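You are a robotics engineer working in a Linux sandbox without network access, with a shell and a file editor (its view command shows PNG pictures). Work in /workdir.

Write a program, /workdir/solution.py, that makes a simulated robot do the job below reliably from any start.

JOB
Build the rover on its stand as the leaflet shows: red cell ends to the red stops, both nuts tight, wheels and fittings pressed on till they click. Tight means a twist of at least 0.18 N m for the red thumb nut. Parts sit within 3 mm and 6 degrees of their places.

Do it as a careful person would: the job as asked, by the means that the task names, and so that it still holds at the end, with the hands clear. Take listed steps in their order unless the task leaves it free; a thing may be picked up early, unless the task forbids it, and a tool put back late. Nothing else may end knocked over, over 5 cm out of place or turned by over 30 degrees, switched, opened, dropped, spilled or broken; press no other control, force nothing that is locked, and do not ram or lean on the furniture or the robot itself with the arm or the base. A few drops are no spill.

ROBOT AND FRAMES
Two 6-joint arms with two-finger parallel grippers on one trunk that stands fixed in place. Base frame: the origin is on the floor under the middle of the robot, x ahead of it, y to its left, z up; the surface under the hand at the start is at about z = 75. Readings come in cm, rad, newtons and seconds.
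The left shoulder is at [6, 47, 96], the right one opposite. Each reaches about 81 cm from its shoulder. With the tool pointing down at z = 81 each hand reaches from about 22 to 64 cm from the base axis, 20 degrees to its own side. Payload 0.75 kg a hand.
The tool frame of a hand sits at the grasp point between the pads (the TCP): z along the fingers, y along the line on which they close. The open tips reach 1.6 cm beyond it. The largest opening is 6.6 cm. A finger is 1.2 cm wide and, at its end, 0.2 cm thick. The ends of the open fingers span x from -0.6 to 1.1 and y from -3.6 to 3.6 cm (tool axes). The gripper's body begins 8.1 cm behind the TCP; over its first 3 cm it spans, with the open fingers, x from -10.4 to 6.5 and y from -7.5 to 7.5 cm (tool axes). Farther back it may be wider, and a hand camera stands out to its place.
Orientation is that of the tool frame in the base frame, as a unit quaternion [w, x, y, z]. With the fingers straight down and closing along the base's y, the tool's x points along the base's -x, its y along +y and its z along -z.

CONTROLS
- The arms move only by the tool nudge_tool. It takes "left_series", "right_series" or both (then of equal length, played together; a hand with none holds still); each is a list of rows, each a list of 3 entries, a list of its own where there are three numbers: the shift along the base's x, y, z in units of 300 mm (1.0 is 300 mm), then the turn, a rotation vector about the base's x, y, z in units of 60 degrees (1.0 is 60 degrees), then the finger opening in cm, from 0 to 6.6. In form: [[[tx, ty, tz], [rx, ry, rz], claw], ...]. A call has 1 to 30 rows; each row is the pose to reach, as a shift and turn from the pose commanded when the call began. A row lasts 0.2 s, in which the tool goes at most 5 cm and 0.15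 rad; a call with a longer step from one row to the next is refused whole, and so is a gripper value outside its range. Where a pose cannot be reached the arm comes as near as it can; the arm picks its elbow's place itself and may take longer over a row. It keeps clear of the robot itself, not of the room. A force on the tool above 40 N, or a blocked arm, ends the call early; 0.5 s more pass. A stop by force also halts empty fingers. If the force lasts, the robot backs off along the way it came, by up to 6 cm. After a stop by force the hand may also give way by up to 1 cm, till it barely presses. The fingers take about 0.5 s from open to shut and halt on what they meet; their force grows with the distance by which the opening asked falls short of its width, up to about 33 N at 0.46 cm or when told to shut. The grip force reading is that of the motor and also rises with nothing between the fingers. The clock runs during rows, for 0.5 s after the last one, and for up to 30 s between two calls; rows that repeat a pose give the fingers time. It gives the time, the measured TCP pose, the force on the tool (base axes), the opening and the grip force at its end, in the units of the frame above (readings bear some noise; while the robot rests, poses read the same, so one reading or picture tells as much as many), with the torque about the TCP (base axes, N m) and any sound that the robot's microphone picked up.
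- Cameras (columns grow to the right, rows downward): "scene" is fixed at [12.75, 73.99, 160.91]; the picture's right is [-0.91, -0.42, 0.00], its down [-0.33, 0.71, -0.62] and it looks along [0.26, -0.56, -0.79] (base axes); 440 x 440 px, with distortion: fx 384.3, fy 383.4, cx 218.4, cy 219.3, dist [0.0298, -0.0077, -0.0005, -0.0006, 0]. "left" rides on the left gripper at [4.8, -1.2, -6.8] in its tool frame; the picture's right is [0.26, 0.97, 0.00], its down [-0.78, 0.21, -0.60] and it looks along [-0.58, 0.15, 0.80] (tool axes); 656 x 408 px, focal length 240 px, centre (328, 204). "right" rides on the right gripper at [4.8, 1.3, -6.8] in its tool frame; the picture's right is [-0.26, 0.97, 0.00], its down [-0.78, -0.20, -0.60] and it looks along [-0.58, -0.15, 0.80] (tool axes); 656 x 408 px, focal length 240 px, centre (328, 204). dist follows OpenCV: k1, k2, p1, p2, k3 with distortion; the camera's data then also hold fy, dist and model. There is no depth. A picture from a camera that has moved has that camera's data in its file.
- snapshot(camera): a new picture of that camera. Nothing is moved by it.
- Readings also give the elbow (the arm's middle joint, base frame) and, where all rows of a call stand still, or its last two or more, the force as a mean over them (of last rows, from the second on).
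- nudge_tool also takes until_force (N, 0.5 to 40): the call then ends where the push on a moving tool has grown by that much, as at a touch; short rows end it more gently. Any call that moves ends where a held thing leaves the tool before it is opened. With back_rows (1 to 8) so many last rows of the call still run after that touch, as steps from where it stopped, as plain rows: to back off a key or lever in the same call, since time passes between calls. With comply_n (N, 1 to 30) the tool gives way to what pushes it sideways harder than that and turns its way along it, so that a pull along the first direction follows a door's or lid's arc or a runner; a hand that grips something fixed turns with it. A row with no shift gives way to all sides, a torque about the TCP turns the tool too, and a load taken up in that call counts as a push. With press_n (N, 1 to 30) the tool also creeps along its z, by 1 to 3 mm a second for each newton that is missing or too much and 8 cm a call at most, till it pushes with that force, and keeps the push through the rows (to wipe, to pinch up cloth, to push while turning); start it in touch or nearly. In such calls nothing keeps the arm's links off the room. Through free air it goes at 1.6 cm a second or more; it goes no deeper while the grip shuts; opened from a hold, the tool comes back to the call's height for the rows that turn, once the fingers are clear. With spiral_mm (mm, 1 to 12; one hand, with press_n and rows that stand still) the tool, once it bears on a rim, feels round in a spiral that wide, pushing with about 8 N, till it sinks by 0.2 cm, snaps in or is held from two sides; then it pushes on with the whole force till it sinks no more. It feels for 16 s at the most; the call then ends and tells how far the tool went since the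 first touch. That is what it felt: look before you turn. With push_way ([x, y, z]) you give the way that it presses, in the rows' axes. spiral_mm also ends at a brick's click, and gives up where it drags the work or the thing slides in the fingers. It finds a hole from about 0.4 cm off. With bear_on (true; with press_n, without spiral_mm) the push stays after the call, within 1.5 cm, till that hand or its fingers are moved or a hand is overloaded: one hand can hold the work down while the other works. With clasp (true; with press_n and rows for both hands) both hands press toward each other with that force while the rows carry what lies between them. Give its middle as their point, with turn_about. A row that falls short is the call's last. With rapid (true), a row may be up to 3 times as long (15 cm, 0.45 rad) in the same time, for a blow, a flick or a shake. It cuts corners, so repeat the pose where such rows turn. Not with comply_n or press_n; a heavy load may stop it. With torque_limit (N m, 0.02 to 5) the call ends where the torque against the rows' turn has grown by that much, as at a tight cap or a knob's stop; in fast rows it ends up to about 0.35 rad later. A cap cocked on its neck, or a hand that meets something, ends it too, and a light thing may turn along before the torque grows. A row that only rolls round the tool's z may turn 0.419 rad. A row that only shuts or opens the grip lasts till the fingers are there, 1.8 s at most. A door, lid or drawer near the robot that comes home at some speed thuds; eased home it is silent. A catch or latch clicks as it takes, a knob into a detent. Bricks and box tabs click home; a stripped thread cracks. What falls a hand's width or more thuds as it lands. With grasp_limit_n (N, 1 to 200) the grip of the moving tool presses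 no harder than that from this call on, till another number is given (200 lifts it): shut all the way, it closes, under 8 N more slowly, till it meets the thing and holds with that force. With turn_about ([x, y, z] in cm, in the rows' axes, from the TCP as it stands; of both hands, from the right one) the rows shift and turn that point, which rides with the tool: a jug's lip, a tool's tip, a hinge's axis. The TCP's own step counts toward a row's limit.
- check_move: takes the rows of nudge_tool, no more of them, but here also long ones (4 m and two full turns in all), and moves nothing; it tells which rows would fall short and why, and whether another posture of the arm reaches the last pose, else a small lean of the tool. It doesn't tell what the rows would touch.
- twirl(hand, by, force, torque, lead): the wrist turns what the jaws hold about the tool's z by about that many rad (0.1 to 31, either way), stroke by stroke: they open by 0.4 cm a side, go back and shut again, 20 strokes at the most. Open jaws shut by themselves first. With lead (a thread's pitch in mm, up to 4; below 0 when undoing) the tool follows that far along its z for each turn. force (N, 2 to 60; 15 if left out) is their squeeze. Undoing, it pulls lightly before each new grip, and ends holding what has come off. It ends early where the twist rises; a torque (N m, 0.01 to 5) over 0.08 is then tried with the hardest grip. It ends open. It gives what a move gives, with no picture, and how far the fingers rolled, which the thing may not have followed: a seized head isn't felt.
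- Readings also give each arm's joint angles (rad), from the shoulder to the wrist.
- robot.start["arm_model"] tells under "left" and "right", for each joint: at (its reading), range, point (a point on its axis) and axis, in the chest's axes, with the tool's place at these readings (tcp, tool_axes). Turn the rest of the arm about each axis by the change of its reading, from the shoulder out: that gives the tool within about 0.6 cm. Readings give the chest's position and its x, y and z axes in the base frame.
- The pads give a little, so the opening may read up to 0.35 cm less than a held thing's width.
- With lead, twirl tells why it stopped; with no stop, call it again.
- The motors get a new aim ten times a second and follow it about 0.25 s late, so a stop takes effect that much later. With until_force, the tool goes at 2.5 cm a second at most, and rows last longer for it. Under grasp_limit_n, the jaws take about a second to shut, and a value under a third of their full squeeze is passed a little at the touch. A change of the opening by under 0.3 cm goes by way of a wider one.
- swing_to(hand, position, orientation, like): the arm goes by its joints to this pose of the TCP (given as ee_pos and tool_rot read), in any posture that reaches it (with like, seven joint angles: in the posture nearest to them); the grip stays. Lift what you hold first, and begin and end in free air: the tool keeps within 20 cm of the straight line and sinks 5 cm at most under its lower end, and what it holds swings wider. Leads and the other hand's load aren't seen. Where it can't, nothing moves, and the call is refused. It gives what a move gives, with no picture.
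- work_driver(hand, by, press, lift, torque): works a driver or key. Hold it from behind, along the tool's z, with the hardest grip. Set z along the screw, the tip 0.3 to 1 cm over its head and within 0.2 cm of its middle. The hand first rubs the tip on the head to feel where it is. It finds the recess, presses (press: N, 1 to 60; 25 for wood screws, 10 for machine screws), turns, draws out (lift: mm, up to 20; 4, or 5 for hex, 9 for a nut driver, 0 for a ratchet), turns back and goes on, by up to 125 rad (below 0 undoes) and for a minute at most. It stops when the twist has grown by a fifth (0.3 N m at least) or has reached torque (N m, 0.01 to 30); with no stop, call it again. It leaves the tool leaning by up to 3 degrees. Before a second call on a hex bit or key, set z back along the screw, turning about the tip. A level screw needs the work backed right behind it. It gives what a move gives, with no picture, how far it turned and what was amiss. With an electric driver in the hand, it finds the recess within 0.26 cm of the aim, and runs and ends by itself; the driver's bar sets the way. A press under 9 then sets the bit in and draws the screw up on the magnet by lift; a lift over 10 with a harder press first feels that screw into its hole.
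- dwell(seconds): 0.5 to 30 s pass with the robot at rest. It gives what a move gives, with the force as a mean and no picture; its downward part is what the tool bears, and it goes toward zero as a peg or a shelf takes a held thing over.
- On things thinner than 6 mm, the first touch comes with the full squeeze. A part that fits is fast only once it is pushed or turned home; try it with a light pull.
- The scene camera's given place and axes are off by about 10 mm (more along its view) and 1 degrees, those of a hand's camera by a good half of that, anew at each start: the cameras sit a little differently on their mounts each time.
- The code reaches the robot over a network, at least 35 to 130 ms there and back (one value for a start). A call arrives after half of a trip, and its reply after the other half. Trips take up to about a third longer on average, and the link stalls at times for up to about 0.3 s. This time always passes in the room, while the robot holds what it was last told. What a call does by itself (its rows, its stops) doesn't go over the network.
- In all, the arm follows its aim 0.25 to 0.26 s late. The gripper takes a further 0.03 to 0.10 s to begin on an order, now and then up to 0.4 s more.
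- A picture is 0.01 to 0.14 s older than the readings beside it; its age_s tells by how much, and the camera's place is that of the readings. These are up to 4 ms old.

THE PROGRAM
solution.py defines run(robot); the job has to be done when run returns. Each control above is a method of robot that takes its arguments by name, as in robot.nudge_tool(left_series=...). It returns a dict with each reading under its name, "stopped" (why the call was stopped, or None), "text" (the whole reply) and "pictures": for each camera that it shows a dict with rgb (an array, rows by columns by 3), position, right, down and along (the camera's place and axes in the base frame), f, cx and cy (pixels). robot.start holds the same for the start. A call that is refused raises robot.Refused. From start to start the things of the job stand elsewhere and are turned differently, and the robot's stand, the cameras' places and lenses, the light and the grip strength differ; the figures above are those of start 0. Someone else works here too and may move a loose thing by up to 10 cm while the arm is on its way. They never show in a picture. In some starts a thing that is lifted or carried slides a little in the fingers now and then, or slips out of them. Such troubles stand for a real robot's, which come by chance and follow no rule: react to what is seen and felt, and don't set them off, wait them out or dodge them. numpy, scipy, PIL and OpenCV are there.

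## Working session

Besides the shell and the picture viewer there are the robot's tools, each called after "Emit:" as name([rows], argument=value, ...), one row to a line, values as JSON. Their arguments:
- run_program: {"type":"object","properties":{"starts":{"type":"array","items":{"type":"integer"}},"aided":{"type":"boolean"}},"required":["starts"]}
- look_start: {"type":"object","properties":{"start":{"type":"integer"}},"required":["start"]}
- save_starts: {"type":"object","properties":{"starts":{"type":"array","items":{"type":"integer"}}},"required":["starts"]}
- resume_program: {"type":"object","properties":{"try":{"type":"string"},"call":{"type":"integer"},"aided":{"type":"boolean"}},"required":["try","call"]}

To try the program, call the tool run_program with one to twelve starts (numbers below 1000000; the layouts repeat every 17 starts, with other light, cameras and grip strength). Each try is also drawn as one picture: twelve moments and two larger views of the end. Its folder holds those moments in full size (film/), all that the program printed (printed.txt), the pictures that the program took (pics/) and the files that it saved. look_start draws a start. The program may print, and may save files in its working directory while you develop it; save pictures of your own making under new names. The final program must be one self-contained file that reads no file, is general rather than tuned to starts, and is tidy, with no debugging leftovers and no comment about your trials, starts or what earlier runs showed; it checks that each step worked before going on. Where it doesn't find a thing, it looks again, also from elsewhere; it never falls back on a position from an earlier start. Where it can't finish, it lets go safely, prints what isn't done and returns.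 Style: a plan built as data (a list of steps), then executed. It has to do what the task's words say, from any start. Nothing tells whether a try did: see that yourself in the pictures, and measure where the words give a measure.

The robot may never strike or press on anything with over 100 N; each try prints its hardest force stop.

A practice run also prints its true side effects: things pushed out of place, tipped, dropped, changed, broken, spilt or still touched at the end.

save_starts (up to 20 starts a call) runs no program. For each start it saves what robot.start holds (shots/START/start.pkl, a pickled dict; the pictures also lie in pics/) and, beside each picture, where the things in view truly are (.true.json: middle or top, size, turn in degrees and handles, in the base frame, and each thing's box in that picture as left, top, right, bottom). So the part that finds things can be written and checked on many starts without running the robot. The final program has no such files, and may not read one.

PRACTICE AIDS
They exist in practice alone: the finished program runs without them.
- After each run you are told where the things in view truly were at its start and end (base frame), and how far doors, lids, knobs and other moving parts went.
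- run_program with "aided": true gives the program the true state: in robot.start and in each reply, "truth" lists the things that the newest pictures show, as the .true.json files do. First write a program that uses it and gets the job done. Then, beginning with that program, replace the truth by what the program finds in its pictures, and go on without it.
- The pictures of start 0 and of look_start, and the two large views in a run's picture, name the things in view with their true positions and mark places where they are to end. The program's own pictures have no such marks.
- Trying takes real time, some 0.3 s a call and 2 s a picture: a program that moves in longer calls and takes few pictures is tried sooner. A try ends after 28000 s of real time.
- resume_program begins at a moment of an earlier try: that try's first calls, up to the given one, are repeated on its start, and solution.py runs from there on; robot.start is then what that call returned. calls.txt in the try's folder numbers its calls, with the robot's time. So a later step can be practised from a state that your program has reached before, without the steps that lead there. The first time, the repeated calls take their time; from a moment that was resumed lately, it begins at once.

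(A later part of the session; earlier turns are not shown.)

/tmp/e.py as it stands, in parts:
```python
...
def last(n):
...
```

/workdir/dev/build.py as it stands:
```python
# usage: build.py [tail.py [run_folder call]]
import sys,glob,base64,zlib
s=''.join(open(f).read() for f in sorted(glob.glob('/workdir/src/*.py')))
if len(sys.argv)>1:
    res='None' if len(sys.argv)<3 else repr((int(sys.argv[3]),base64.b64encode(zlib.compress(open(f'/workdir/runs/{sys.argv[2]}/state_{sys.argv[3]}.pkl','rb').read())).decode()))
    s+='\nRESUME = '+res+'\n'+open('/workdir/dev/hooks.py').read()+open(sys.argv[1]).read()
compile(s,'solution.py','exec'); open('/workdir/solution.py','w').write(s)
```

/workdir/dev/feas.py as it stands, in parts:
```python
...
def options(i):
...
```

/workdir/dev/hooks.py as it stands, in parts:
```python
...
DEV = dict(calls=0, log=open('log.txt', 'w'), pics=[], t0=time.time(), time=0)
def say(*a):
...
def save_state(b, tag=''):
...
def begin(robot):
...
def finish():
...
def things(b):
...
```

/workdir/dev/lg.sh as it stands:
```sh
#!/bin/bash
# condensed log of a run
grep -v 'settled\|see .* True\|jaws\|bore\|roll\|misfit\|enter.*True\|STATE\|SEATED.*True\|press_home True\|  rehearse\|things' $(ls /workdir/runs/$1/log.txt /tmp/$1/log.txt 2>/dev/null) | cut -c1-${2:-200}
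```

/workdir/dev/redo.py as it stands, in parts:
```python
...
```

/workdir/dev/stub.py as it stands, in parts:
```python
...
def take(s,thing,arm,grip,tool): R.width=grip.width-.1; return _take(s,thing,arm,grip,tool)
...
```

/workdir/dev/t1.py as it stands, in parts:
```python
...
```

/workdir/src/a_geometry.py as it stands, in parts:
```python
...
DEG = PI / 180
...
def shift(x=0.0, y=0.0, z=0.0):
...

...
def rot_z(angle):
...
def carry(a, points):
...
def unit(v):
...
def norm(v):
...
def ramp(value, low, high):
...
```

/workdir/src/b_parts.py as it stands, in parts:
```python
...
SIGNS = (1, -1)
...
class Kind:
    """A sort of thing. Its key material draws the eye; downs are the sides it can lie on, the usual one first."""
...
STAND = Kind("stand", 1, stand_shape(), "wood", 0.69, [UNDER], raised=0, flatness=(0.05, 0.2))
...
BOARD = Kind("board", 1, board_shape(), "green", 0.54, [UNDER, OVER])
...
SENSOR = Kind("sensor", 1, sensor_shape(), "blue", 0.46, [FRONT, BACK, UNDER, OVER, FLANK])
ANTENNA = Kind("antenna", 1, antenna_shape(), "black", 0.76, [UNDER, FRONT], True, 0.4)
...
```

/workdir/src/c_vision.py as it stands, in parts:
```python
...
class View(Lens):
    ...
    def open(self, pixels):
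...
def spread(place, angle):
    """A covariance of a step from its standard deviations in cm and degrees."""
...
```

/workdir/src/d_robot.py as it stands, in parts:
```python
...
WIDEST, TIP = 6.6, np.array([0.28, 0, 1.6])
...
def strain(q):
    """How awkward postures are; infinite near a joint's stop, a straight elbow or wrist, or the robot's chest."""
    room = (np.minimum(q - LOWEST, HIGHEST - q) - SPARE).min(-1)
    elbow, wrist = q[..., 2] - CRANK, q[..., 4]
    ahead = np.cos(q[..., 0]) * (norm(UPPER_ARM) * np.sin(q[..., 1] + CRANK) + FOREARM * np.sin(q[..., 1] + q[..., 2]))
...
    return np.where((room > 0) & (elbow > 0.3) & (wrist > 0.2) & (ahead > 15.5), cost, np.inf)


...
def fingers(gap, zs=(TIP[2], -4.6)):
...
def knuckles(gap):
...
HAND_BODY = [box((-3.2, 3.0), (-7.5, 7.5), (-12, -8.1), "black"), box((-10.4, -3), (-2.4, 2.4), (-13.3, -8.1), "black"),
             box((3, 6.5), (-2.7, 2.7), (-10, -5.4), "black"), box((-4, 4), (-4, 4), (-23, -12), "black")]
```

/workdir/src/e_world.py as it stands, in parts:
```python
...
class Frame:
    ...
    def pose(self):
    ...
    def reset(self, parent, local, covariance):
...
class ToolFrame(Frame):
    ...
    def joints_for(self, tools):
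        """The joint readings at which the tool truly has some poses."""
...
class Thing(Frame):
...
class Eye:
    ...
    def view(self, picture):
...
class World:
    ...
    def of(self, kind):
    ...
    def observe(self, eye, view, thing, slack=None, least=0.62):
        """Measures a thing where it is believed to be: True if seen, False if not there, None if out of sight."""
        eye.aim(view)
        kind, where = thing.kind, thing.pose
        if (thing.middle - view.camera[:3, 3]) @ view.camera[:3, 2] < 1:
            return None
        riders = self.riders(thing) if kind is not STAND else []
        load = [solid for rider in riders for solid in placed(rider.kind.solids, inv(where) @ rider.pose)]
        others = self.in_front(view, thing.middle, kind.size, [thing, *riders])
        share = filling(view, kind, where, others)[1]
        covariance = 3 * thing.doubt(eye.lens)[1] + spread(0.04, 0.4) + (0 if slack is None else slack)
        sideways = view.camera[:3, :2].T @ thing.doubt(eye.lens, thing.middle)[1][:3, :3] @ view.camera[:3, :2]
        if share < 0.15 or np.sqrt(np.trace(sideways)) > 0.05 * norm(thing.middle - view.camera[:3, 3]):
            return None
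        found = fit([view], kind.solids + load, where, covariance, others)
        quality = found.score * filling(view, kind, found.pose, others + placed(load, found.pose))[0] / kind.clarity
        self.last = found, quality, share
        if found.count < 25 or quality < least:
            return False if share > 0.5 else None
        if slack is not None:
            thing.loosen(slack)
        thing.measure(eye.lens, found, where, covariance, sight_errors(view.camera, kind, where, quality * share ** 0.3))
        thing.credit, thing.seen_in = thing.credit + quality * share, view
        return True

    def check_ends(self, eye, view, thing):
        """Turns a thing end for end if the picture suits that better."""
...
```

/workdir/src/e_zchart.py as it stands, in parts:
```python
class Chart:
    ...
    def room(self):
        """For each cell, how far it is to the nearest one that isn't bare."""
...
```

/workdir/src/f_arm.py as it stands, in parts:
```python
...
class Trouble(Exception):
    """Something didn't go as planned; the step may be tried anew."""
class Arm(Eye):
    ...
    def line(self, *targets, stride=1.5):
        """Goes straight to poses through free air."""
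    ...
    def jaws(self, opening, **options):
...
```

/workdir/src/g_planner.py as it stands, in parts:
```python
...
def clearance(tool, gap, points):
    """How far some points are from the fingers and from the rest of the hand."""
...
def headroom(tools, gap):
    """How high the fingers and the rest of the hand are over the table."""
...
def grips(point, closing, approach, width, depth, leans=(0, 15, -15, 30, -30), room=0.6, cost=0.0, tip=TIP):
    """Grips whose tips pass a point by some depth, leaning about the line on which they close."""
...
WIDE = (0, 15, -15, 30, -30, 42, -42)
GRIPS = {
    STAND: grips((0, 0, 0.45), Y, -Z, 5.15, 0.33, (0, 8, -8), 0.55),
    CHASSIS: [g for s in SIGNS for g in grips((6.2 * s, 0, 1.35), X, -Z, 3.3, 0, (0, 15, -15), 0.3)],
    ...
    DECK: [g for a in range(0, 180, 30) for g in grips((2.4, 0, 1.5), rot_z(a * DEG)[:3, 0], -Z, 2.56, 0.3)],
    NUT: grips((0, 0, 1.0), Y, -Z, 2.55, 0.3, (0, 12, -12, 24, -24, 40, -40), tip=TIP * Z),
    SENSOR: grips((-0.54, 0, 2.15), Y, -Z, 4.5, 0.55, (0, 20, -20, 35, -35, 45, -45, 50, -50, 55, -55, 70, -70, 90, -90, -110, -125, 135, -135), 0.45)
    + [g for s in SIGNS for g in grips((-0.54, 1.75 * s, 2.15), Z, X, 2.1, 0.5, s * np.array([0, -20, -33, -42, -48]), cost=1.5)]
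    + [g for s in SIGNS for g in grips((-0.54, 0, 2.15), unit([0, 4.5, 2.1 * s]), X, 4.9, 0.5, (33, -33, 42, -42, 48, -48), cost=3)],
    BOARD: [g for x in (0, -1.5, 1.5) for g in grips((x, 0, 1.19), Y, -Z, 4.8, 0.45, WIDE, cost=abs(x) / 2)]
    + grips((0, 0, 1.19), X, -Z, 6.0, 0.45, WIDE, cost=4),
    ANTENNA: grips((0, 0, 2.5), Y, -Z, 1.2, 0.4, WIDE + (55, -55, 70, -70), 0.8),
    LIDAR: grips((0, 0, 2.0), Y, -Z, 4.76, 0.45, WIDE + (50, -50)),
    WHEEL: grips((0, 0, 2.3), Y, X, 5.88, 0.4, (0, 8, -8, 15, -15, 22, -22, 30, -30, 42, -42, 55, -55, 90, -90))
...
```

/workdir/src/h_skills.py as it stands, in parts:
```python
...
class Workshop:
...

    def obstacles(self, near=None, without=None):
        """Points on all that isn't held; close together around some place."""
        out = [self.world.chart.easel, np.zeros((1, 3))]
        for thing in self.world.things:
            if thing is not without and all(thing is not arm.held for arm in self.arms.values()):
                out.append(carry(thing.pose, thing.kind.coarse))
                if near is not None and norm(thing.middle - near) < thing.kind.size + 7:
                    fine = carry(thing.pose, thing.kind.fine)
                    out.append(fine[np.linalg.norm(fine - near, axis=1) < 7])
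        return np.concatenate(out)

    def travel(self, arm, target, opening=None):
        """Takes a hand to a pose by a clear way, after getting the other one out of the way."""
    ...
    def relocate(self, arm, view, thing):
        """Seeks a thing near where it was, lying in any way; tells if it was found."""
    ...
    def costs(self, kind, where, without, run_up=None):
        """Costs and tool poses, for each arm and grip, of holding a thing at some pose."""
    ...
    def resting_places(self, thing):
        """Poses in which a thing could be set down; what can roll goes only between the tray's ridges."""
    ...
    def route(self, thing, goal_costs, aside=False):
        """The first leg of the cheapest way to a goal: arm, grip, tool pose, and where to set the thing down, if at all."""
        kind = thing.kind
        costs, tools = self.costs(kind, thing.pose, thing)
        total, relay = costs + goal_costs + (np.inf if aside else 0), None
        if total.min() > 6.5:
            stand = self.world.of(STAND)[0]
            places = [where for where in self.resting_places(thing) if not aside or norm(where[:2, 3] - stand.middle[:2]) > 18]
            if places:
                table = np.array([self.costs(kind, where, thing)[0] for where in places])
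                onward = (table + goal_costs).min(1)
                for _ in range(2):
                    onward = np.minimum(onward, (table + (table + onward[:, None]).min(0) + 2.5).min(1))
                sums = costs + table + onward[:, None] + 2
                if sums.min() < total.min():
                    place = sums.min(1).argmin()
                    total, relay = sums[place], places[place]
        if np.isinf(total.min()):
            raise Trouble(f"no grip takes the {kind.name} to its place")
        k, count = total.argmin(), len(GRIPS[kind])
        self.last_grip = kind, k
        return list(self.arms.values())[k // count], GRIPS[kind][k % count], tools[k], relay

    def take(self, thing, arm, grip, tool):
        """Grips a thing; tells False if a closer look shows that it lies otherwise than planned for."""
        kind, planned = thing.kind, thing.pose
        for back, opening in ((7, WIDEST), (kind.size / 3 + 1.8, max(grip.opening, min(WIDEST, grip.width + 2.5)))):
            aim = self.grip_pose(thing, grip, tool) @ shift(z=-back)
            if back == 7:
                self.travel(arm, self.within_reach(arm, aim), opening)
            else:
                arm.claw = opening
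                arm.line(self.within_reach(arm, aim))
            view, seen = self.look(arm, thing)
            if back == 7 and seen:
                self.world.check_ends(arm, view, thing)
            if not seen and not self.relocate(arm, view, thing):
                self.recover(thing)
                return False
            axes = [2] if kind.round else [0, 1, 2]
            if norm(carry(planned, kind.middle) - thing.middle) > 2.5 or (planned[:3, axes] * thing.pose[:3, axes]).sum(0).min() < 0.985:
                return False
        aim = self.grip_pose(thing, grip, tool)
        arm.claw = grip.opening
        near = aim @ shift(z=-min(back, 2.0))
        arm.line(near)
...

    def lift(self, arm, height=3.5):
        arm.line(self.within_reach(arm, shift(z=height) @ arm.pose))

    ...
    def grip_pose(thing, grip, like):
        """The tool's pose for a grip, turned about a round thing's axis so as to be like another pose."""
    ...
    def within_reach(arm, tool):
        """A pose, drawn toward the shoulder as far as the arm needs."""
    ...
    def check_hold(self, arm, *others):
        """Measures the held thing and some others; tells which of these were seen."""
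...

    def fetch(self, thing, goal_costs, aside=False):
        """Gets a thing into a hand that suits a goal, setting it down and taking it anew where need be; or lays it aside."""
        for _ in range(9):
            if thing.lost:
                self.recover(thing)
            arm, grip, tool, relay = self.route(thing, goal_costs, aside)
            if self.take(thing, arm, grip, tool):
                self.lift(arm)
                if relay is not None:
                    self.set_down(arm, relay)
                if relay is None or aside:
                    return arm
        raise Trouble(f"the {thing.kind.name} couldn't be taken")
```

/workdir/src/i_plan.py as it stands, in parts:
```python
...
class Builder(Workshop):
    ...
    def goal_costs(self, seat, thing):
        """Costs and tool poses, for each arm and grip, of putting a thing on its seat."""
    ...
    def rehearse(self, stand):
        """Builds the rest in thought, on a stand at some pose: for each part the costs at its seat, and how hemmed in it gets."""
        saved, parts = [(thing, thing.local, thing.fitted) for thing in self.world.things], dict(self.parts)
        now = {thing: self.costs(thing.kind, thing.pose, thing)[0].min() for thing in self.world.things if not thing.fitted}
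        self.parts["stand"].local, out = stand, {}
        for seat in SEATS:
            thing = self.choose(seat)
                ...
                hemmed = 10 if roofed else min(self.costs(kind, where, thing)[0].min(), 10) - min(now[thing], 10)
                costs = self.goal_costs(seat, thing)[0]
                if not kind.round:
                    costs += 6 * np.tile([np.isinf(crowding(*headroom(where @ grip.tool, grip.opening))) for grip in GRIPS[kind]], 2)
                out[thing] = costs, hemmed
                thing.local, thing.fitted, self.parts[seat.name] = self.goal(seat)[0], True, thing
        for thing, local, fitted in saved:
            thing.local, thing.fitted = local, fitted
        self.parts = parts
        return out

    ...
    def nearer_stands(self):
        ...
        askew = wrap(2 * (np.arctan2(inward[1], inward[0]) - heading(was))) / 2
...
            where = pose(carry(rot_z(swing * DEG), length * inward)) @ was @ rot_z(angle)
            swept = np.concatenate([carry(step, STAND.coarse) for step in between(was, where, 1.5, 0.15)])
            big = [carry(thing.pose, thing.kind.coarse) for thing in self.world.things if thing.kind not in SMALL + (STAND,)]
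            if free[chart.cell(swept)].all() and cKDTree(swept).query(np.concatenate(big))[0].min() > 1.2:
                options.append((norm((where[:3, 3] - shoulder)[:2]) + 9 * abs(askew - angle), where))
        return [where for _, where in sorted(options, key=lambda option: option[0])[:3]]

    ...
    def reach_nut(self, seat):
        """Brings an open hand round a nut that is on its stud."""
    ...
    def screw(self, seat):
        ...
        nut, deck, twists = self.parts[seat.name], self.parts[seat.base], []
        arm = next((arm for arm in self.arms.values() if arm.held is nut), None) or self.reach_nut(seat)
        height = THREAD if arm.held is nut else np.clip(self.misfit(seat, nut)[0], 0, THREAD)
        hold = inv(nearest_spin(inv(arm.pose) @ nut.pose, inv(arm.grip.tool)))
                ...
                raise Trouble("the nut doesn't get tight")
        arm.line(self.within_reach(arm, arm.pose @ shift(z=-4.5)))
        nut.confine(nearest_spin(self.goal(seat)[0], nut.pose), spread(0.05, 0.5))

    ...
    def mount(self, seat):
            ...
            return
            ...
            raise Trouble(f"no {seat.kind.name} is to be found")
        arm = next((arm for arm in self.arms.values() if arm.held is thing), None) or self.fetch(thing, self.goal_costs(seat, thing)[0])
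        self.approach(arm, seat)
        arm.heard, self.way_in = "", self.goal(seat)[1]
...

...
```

View /workdir/v.png

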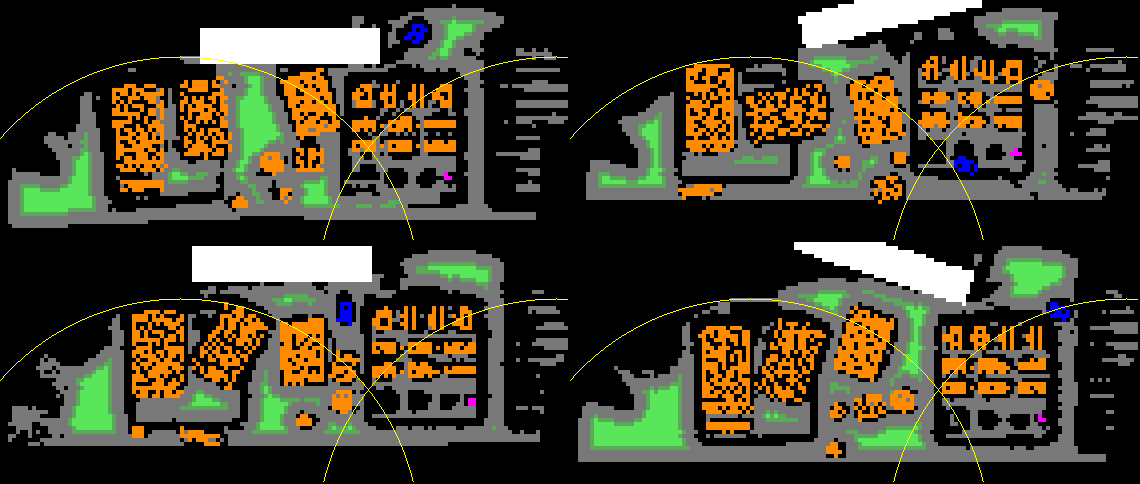

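```bash
cd /workdir; python - <<'E'
def sub(p,*pairs):
    s=open(p).read()
    for a,b in zip(pairs[::2],pairs[1::2]):
        assert s.count(a)==1,(p,a,s.count(a)); s=s.replace(a,b)
    open(p,'w').write(s)
open('/workdir/dev/sub.py','w').write('''def sub(p,*pairs):
    p='/workdir/src/'+p+'.py' if '.' not in p else p; s=open(p).read()
    for a,b in zip(pairs[::2],pairs[1::2]):
        assert s.count(a)==1,(p,a,s.count(a)); s=s.replace(a,b)
    open(p,'w').write(s)
''')
s=open('src/g_planner.py').read()
i=s.index('    SENSOR: grips'); j=s.index('    BOARD: [g')
s=s[:i]+'''    SENSOR: grips((-0.54, 0, 2.15), Y, -Z, 4.5, 0.55, (0, 20, -20, 35, 45, 55, 70, 90, 135, -70, -90, -110), 0.45)
    + grips((-0.54, 0, 2.45), Y, -Z, 4.5, 0.45, (-42, -48, -52), 0.45, -1)
    + grips((-0.54, 0, 1.6), Y, -Z, 4.5, 0.35, (-123, -132, -139), 0.45, -8)
    + [g for s in SIGNS for g in grips((-0.54, 1.75 * s, 2.15), Z, X, 2.1, 0.5, s * np.array([0, -20, -33, -42, -48]), cost=1.5)]
    + [g for s in SIGNS for g in grips((-0.54, 0, 2.15), unit([0, 4.5, 2.1 * s]), X, 4.9, 0.5, (42, -42, 48, -48), cost=3)],
'''+s[j:]
open('src/g_planner.py','w').write(s)
sub('src/g_planner.py',
"""    ANTENNA: grips((0, 0, 2.5), Y, -Z, 1.2, 0.4, WIDE + (55, -55, 70, -70), 0.8),
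""","""    ANTENNA: grips((0, 0, 2.5), Y, -Z, 1.2, 0.4, WIDE + (55, -55, 70, -70), 0.8) + [OFFER],
""",
"""GRIPS = {
""","""# By its top end the antenna is offered to the other hand.
OFFER = grips((0, 0, 7.0), Y, -Z, 0.7, 0.45, (-55,), 0.9)[0]
HAND = Kind("hand", 0, fingers(OFFER.width) + knuckles(OFFER.width) + HAND_BODY, "black", 1, [])
GRIPS = {
""")
sub('src/e_world.py',
"""        if share < 0.15 or np.sqrt(np.trace(sideways)) > 0.05 * norm(thing.middle - view.camera[:3, 3]):
""","""        vague = np.sqrt(np.trace(sideways)) > 0.05 * norm(thing.middle - view.camera[:3, 3])
        if share < 0.15 or vague and not isinstance(thing.parent, ToolFrame):
""")
sub('src/h_skills.py',
"""            if other is not arm and min(norm((other.pose - end)[:2, 3]) for end in (target, arm.pose)) < 36 \\
""","""            if other is not arm and other.held is None and min(norm((other.pose - end)[:2, 3]) for end in (target, arm.pose)) < 36 \\
""",
"""            if back == 7 and seen:
                self.world.check_ends(arm, view, thing)
            if not seen and not self.relocate(arm, view, thing):
""","""            if thing.parent is not None:
                if not seen and not self.world.observe(arm, view, thing, spread(0.3, 3), 0.45):
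                    raise Trouble(f"the {kind.name} isn't seen in the other hand")
            elif back == 7 and seen:
                self.world.check_ends(arm, view, thing)
            elif not seen and not self.relocate(arm, view, thing):
""",
"""    def fetch(self, thing""",'''    def hand_over(self, giver, goal_costs):
        """Holds the antenna out between the arms till the other hand has it; returns that hand."""
        thing, sign, hand = giver.held, giver.linkage.sign, Thing(self.world.filter, HAND)
        where = pose((36, 0, 90)) @ rot_z(sign * 75 * DEG - np.arctan2(*giver.grip.tool[1::-1, 2]))
        self.travel(giver, where @ giver.grip.tool)
        self.check_hold(giver)
        hand.reset(giver.tool, np.eye(4), spread(0.01, 0.1))
        self.world.things.append(hand)
        try:
            mine = np.repeat([arm is giver for arm in self.arms.values()], len(GRIPS[thing.kind]))
            arm, grip, tool, _ = self.route(thing, np.where(mine, np.inf, goal_costs))
            if not self.take(thing, arm, grip, tool):
                raise Trouble(f"the {thing.kind.name} has shifted in the fingers")
        finally:
            self.world.things.remove(hand)
        giver.held = None
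        giver.jaws(3)
        giver.line(giver.pose @ shift(z=-9))
        return arm

    def fetch(self, thing''',
"""        if total.min() > 6.5:
            stand""","""        if total.min() > 6.5 and thing.parent is None:
            stand""")
sub('src/i_plan.py',
"""        arm = next((arm for arm in self.arms.values() if arm.held is thing), None) or self.fetch(thing, self.goal_costs(seat, thing)[0])
""","""        costs = self.goal_costs(seat, thing)[0]
        offers = np.tile([grip is OFFER for grip in GRIPS[seat.kind]], 2)
        onward = np.repeat(costs.reshape(2, -1).min(1)[::-1] + 1, len(GRIPS[seat.kind]))
        arm = self.holder(thing) or self.fetch(thing, np.where(offers, onward, costs))
        if arm.grip is OFFER:
            arm = self.hand_over(arm, np.where(offers, np.inf, costs))
""",
"""        arm = next((arm for arm in self.arms.values() if arm.held is nut), None) or self.reach_nut(seat)
""","""        arm = self.holder(nut) or self.reach_nut(seat)
""",
"""        for swing, length, share in itertools.product((0, 30, -30, 60, -60, 90, -90), (4.0, 2.1), (1, 0.5, 0)):
            angle = share * np.clip(askew, -20 * DEG, 20 * DEG)
            where = pose(carry(rot_z(swing * DEG), length * inward)) @ was @ rot_z(angle)
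""","""        for swing, length, angle in itertools.product((0, 30, -30, 60, -60, 90, -90), (4.0, 2.5), (20, -20, 10, -10, 0)):
            where = pose(carry(rot_z(swing * DEG), length * inward)) @ was @ rot_z(angle * DEG)
""",
"""                options.append((norm((where[:3, 3] - shoulder)[:2]) + 9 * abs(askew - angle), where))
""","""                options.append((norm((where[:3, 3] - shoulder)[:2]) + 9 * abs(abs(askew - angle * DEG) - 30 * DEG), where))
""")
sub('src/h_skills.py',"""    def obstacles(self""",'''    def holder(self, thing):
        return next((arm for arm in self.arms.values() if arm.held is thing), None)

    def obstacles(self''',
"""            if thing is not without and all(thing is not arm.held for arm in self.arms.values()):""","""            if thing is not without and not self.holder(thing):""")
E
python - <<'E'
exec(open('/workdir/dev/tools.py').read())
print(OFFER.tool, [ (k,g.cost) for k,g in enumerate(GRIPS[SENSOR]) if k%2==0], len(HAND.coarse), len(HAND.fine))
E
python dev/build.py dev/t1.py; (for n in 34 43; do timeout 280 python dev/stub.py $n; done > /tmp/s1.txt 2>&1 &) ; for n in 39 46 21; do timeout 280 python dev/stub.py $n; done > /tmp/s2.txt 2>&1; tail -n 20 /tmp/s1.txt /tmp/s2.txt | grep -v '^\['; for n in 34 39 43 46 21; do echo == $n; dev/lg.sh stub$n | grep 'sensor\|drawn\|TROU\|stand\|antenna' | head -8; done
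```

```text
[[-0.57  0.    0.82 -0.78]
 [ 0.    1.    0.    0.  ]
 [-0.82  0.   -0.57  7.89]
 [ 0.    0.    0.    1.  ]] [(0, 0.0), (2, 0.25), (4, 0.25), (6, 0.765625), (8, 1.265625), (10, 1.890625), (12, 3.0625), (14, 5.0625), (16, 11.390625), (18, 3.0625), (20, 5.0625), (22, 7.5625), (24, 0.10250000000000004), (26, 0.43999999999999995), (28, 0.6900000000000002), (30, 1.4556250000000013), (32, 2.889999999999999), (34, 4.0756250000000005), (36, np.float64(1.5)), (38, np.float64(1.75)), (40, np.float64(2.180625)), (42, np.float64(2.6025)), (44, np.float64(2.94)), (46, np.float64(1.5)), (48, np.float64(1.75)), (50, np.float64(2.180625)), (52, np.float64(2.6025)), (54, np.float64(2.94)), (56, 4.1025), (58, 4.1025), (60, 4.4399999999999995), (62, 4.4399999999999995), (64, 4.1025), (66, 4.1025), (68, 4.4399999999999995), (70, 4.4399999999999995)] 709 6001
==> /tmp/s1.txt <==
FAILED fit the sensor
34 sim 813s pics 134 cpu 135s
BUILT
43 sim 1178s pics 214 cpu 57s

==> /tmp/s2.txt <==
BUILT
39 sim 1151s pics 217 cpu 113s
BUILT
46 sim 1155s pics 209 cpu 60s
BUILT
21 sim 1106s pics 202 cpu 47s
== 34
[15 25s] route stand [53.53 13.7  76.79] left grip 5 lean 8 relay None
[39 51s] drawn [ 0. -0. -0. -0. -0.  0.] [-3.28  2.3   0.  ] -20
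[531 787s] TROUBLE fit the sensor no grip takes the sensor to its place route < fetch < mount
[537 793s] TROUBLE fit the sensor no grip takes the sensor to its place route < fetch < mount
[541 796s] TROUBLE fit the sensor no grip takes the sensor to its place route < fetch < mount
[545 799s] TROUBLE fit the sensor no grip takes the sensor to its place route < fetch < mount
[549 802s] TROUBLE fit the sensor no grip takes the sensor to its place route < fetch < mount
[553 805s] TROUBLE fit the sensor no grip takes the sensor to its place route < fetch < mount
== 39
[0 0s] route stand [51.97 14.85 76.81] left grip 4 lean 8 relay None
[24 23s] drawn [-0.03  0.02  0.02 -0.   -0.    0.  ] [-1.67  3.6  -0.02] -20
[528 759s] route sensor [38.62 -7.68 76.2 ] left grip 48 lean 22 relay [42.86 68.93 75.94]
[543 783s] route sensor [41.48 69.73 75.68] left grip 25 lean 48 relay None
[586 832s] route antenna [ 41.15 -19.98  79.98] right grip 22 lean 55 relay None
[597 849s] route antenna [36.01  0.02 94.34] left grip 10 lean 42 relay None
== 43
[0 0s] route sensor [61.67  4.56 75.77] left grip 41 lean 33 relay [33.93 72.86 75.94]
[564 842s] route sensor [34.72 71.49 75.68] left grip 28 lean 38 relay None
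[606 890s] route antenna [ 39.68 -26.02  79.1 ] right grip 22 lean 54 relay None
[618 915s] route antenna [36.01  0.   94.34] left grip 10 lean 42 relay None
== 46
[523 781s] route sensor [ 61.73 -30.49  75.65] right grip 46 lean 1 relay [45.18 -4.74 76.19]
[539 809s] route sensor [43.58 -4.74 75.93] left grip 25 lean 48 relay None
[584 871s] route antenna [ 35.26 -26.03  79.51] right grip 22 lean 54 relay None
[595 889s] route antenna [36.01  0.02 94.36] left grip 10 lean 42 relay None
== 21
[516 769s] route sensor [65.81 11.1  75.9 ] left grip 65 lean 42 relay [34.93 82.86 75.94]
[531 793s] route sensor [35.72 81.47 75.68] left grip 25 lean 48 relay None
[574 836s] route antenna [ 40.13 -21.64  80.1 ] right grip 22 lean 55 relay None
[585 853s] route antenna [35.98  0.07 94.38] left grip 10 lean 42 relay None
```

```bash
cd /workdir; cat > /tmp/g.py <<'E'
exec(open('/tmp/e.py').read().split("if __name__")[0])
b=last(34); t=b.world.of(SENSOR)[0]; a=b.arms['right']; print(t.pose)
O=b.obstacles(t.middle,t)
for k,g in enumerate(GRIPS[SENSOR]):
    T=t.pose@g.tool; q=a.tool.joints_for(T)
    if T[2,2]<-0.5 and (T[:2,2]@unit([65,34]))>0.45: print(k,'lean %.0f'%np.degrees(np.arccos(-T[2,2])),q,'head',np.array(headroom(T,g.opening)),'clear',np.array(clearance(T,g.opening,O)),strain(q))
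E
python /tmp/g.py
```

```text
[[  0.    -0.76   0.65  69.68]
 [  0.     0.65   0.76 -14.19]
 [ -1.     0.     0.    75.85]
 [  0.     0.     0.     1.  ]]
30 lean 33 [ 0.41  1.4   0.2   0.29  1.04 -0.51] head [0.81 3.54] clear [2.  2.5] inf
31 lean 33 [0.41 1.41 0.2  0.29 1.04 2.63] head [0.82 3.36] clear [2.   1.99] inf
32 lean 42 [ 0.39  1.36  0.36  0.44  0.81 -0.65] head [0.78 2.13] clear [2.   1.68] inf
33 lean 42 [0.39 1.31 0.47 0.47 0.76 2.45] head [0.79 1.13] clear [2.   1.68] inf
34 lean 49 [ 0.38  1.24  0.67  0.72  0.57 -0.95] head [0.77 1.02] clear [2.   1.68] inf
35 lean 49 [0.37 1.22 0.71 0.76 0.55 2.16] head [ 0.78 -0.59] clear [2.   1.64] inf
58 lean 42 [ 0.49  1.28  0.52 -0.08  0.63  0.14] head [0.67 2.03] clear [2.   1.65] inf
59 lean 42 [ 0.49  1.25  0.59 -0.08  0.58 -2.99] head [0.68 1.04] clear [ 2.   -1.61] inf
62 lean 48 [ 0.49  1.2   0.74 -0.15  0.38  0.21] head [0.67 1.09] clear [2.   1.46] inf
63 lean 48 [ 0.5   1.19  0.78 -0.16  0.36 -2.92] head [ 0.68 -0.43] clear [ 2.   -2.07] 1.9536553127614713
66 lean 42 [ 0.32  1.43  0.2   0.66  1.14 -1.12] head [0.68 2.02] clear [2.  2.5] inf
67 lean 42 [0.32 1.44 0.2  0.67 1.14 2.01] head [0.69 1.02] clear [2.  2.5] inf
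70 lean 48 [ 0.3   1.46  0.2   0.78  1.1  -1.2 ] head [0.68 1.08] clear [2.  2.5] inf
71 lean 48 [0.3  1.47 0.2  0.79 1.1  1.93] head [ 0.69 -0.45] clear [2.  2.5] inf
```

```bash
cd /workdir; python - <<'E'
exec(open('dev/sub.py').read())
sub('g_planner',"(42, -42, 48, -48), cost=3","(42, -42, 50.5, -50.5), cost=3","(-123, -132, -139)","(-123, -132, -141)","[0, -20, -33, -42, -48]","[0, -20, -33, -42, -50]",
"(0, 12, -12, 24, -24, 40, -40)","(0, 12, -12, 24, -24, 40, -40, 49, -49)","Y, -Z, 4.8, 0.45, WIDE, cost","Y, -Z, 4.8, 0.45, WIDE + (49, -49), cost")
E
python dev/build.py dev/t1.py; (timeout 400 python dev/stub.py 31 > /tmp/s1.txt 2>&1 &) ; timeout 400 python dev/stub.py 34; cat /tmp/s1.txt;  for n in 34 31; do echo == $n; dev/lg.sh stub$n | grep 'sensor\|drawn\|TROU\|stand\|antenna' | head -8; done
```

```text
[531] fit the sensor: no grip takes the sensor to its place
[537] fit the sensor: no grip takes the sensor to its place
[541] fit the sensor: no grip takes the sensor to its place
[545] fit the sensor: no grip takes the sensor to its place
[549] fit the sensor: no grip takes the sensor to its place
[553] fit the sensor: no grip takes the sensor to its place
FAILED fit the sensor
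34 sim 813s pics 134 cpu 142s
BUILT
31 sim 941s pics 191 cpu 123s
== 34
[15 25s] route stand [53.53 13.7  76.79] left grip 5 lean 8 relay None
[39 51s] drawn [ 0. -0. -0. -0. -0.  0.] [-3.28  2.3   0.  ] -20
[531 787s] TROUBLE fit the sensor no grip takes the sensor to its place route < fetch < mount
[537 793s] TROUBLE fit the sensor no grip takes the sensor to its place route < fetch < mount
[541 796s] TROUBLE fit the sensor no grip takes the sensor to its place route < fetch < mount
[545 799s] TROUBLE fit the sensor no grip takes the sensor to its place route < fetch < mount
[549 802s] TROUBLE fit the sensor no grip takes the sensor to its place route < fetch < mount
[553 805s] TROUBLE fit the sensor no grip takes the sensor to its place route < fetch < mount
== 31
[0 0s] route stand [53.35 28.26 76.8 ] left grip 0 lean 0 relay None
[24 25s] drawn [ 0. -0. -0. -0. -0.  0.] [-3.14 -2.48  0.  ] -20
[473 679s] route sensor [ 39.73 -17.29  75.85] right grip 37 lean 2 relay [ 42.83 -11.26  76.19]
[489 708s] route sensor [42.83 -9.66 75.93] left grip 28 lean 38 relay None
[533 764s] route antenna [ 34.97 -11.    79.62] left grip 6 lean 30 relay None
```

```bash
cd /workdir; cat >> /tmp/g.py <<'E'
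K=len(GRIPS[SENSOR]); c=b.costs(SENSOR,t.pose,t)[0]; print([(k//K,k%K,c[k]) for k in np.flatnonzero(np.isfinite(c))])
P=b.resting_places(t); tab=np.array([b.costs(SENSOR,w,t)[0] for w in P])
for k in np.flatnonzero(np.isfinite(c)): print(k%K,[(carry(P[i],SENSOR.pivot)[:2].round(0).tolist(),round(tab[i,k],1)) for i in np.flatnonzero(np.isfinite(tab[:,k]))])
E
python /tmp/g.py | tail -12 | sed 's/np.int64//g; s/np.float64//g' | cut -c1-600
```

```text
33 lean 42 [0.39 1.31 0.47 0.47 0.76 2.45] head [0.79 1.13] clear [2.   1.68] inf
34 lean 51 [ 0.37  1.22  0.72  0.83  0.53 -1.05] head [0.77 0.7 ] clear [2.   1.68] inf
35 lean 51 [0.37 1.21 0.76 0.86 0.51 2.05] head [ 0.78 -1.08] clear [2.   1.43] inf
58 lean 42 [ 0.49  1.28  0.52 -0.08  0.63  0.14] head [0.67 2.03] clear [2.   1.65] inf
59 lean 42 [ 0.49  1.25  0.59 -0.08  0.58 -2.99] head [0.68 1.04] clear [ 2.   -1.61] inf
62 lean 51 [ 0.5   1.18  0.81 -0.2   0.3   0.27] head [0.67 0.7 ] clear [2.   1.23] 2.0117775818532
63 lean 51 [ 0.5   1.17  0.84 -0.22  0.27 -2.85] head [ 0.68 -1.04] clear [ 2.   -2.09] 1.940417946102299
66 lean 42 [ 0.32  1.43  0.2   0.66  1.14 -1.12] head [0.68 2.02] clear [2.  2.5] inf
67 lean 42 [0.32 1.44 0.2  0.67 1.14 2.01] head [0.69 1.02] clear [2.  2.5] inf
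70 lean 51 [ 0.29  1.47  0.2   0.84  1.08 -1.24] head [0.68 0.68] clear [2.  2.5] inf
71 lean 51 [0.29 1.48 0.2  0.84 1.08 1.89] head [ 0.69 -1.06] clear [2.  2.5] inf
[]
```

```bash
cd /workdir; python - <<'E'
exec(open('dev/sub.py').read())
sub('d_robot',"""    cost = 2 * ramp(elbow, 0.9, 0.3) ** 2 + ramp(wrist, 0.7, 0.2) ** 2 + ramp(room, 0.3, 0) ** 2 + ramp(ahead, 19, 15.5)
""","""    cost = 2 * ramp(elbow, 0.9, 0.3) ** 2 + 2.5 * ramp(wrist, 0.7, 0.13) ** 4 + ramp(room, 0.3, 0) ** 2 + ramp(ahead, 19, 15.5)
""","(wrist > 0.2)","(wrist > 0.13)")
sub('h_skills',"""            aim = self.grip_pose(thing, grip, tool) @ shift(z=-back)
            if back == 7:
                self.travel(arm, self.within_reach(arm, aim), opening)
            else:
                arm.claw = opening
                arm.line(self.within_reach(arm, aim))
""","""            aim = self.stand_off(arm, self.grip_pose(thing, grip, tool), back)
            if back == 7:
                self.travel(arm, aim, opening)
            else:
                arm.claw = opening
                arm.line(aim)
""","""    def lift(self""",'''    def stand_off(self, arm, tool, back):
        """A pose some way back along the fingers, raised till the hand's body has room."""
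        obstacles = self.obstacles()
        poses = [self.within_reach(arm, shift(z=rise) @ tool @ shift(z=-back)) for rise in (0, 1, 2, 3.5, 5)]
        needed = min(1.8, clearance(tool, WIDEST, obstacles)[1])
        return next((out for out in poses if clearance(out, WIDEST, obstacles)[1] >= needed - 0.2), poses[0])

    def lift(self''',
"        arm.line(self.within_reach(arm, arm.pose @ shift(z=-4.5)))\n","        arm.line(self.stand_off(arm, arm.pose, 4.5))\n")
E
cat > dev/t6.py <<'E'
def run(robot):
    b = begin(robot); DEV['quiet'] = False
    try:
        b.parts['stand'] = b.world.of(STAND)[0]
        t = b.world.of(SENSOR)[0]; K = len(GRIPS[SENSOR])
        b.fetch(t, np.r_[np.zeros(K), np.full(K, 12)], True); save_state(b)
        t = b.world.of(ANTENNA)[0]; K = len(GRIPS[ANTENNA])
        arm = b.fetch(t, np.where(np.arange(2 * K) == 2 * K - 1, 0, np.inf)); save_state(b)
        arm = b.hand_over(arm, np.tile([g.cost if g is not OFFER else np.inf for g in GRIPS[ANTENNA]], 2))
        b.check_hold(arm); say(arm.held.local @ arm.grip.tool); save_state(b); print('reached', DEV['calls'])
    except Exception:
        say(traceback.format_exc()[-1500:]); print('CRASH', traceback.format_exc()[-200:])
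    finish()
E
python /tmp/g.py | tail -2 | sed 's/np.int64//g; s/np.float64//g' | cut -c1-900; python dev/build.py dev/t6.py 029_start34 22; sed -n 20,24p runs/029_start34/calls.txt | cut -c1-150
```

```text
71 lean 51 [0.29 1.48 0.2  0.84 1.08 1.89] head [ 0.69 -1.06] clear [2.  2.5] inf
[]
20 51.7 s snapshot
21 54.9 s nudge_tool
22 55.0 s snapshot
23 89.0 s nudge_tool
24 89.1 s snapshot
```

```bash
cd /workdir; ls; wc -l src/*.py; cat /tmp/g.py; cat /tmp/e.py
```

```text
dev
g
leaf0.png
leaf1.png
leaf2.png
pics
runs
sc_a.png
sc_b.png
shots
solution.py
src
start0
sv
v.png
v2.png
   255 src/a_geometry.py
   145 src/b_parts.py
   323 src/c_vision.py
    83 src/d_robot.py
   390 src/e_world.py
    45 src/e_zchart.py
   138 src/f_arm.py
   147 src/g_planner.py
   401 src/h_skills.py
   400 src/i_plan.py
    49 src/j_run.py
  2376 total
exec(open('/tmp/e.py').read().split("if __name__")[0])
b=last(34); t=b.world.of(SENSOR)[0]; a=b.arms['right']; print(t.pose)
O=b.obstacles(t.middle,t)
for k,g in enumerate(GRIPS[SENSOR]):
    T=t.pose@g.tool; q=a.tool.joints_for(T)
    if T[2,2]<-0.5 and (T[:2,2]@unit([65,34]))>0.45: print(k,'lean %.0f'%np.degrees(np.arccos(-T[2,2])),q,'head',np.array(headroom(T,g.opening)),'clear',np.array(clearance(T,g.opening,O)),strain(q))
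K=len(GRIPS[SENSOR]); c=b.costs(SENSOR,t.pose,t)[0]; print([(k//K,k%K,c[k]) for k in np.flatnonzero(np.isfinite(c))])
P=b.resting_places(t); tab=np.array([b.costs(SENSOR,w,t)[0] for w in P])
for k in np.flatnonzero(np.isfinite(c)): print(k%K,[(carry(P[i],SENSOR.pivot)[:2].round(0).tolist(),round(tab[i,k],1)) for i in np.flatnonzero(np.isfinite(tab[:,k]))])
exec(open('/workdir/dev/redo.py').read())
def last(n):
    f=max(glob.glob(f'/tmp/stub{n}/state_*.pkl'),key=os.path.getmtime); return Unp(open(f,'rb')).load()
if __name__=='__main__':
  for n,name in ((34,'sensor'),(46,'sensor'),(39,'antenna')):
    b=last(n); seat=[s for s in SEATS if s.name==name][0]; t=b.choose(seat); K=len(GRIPS[t.kind])
    g=b.goal_costs(seat,t)[0]; c=b.costs(t.kind,t.pose,t)[0]
    print(n,name,t.middle,t.pose[:3,2],'r',[norm((t.middle-a.linkage.shoulder)[:2]) for a in b.arms.values()],'offs',[a.tool.offsets/DEG for a in b.arms.values()])
    print('  goal',[(k//K,k%K,round(g[k],1)) for k in np.flatnonzero(np.isfinite(g))])
    print('  pick',[(k//K,k%K,round(c[k],1)) for k in np.flatnonzero(np.isfinite(c))][:14])
    P=b.resting_places(t); print('  places',len(P),'spots',np.array(b.bare_spots(t))[:,:2].tolist(),'slots',len(b.slots), 'near',[(o.kind.name,o.middle.round(0).tolist()) for o in b.world.things if o is not t and norm(o.middle-t.middle)<12])
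```

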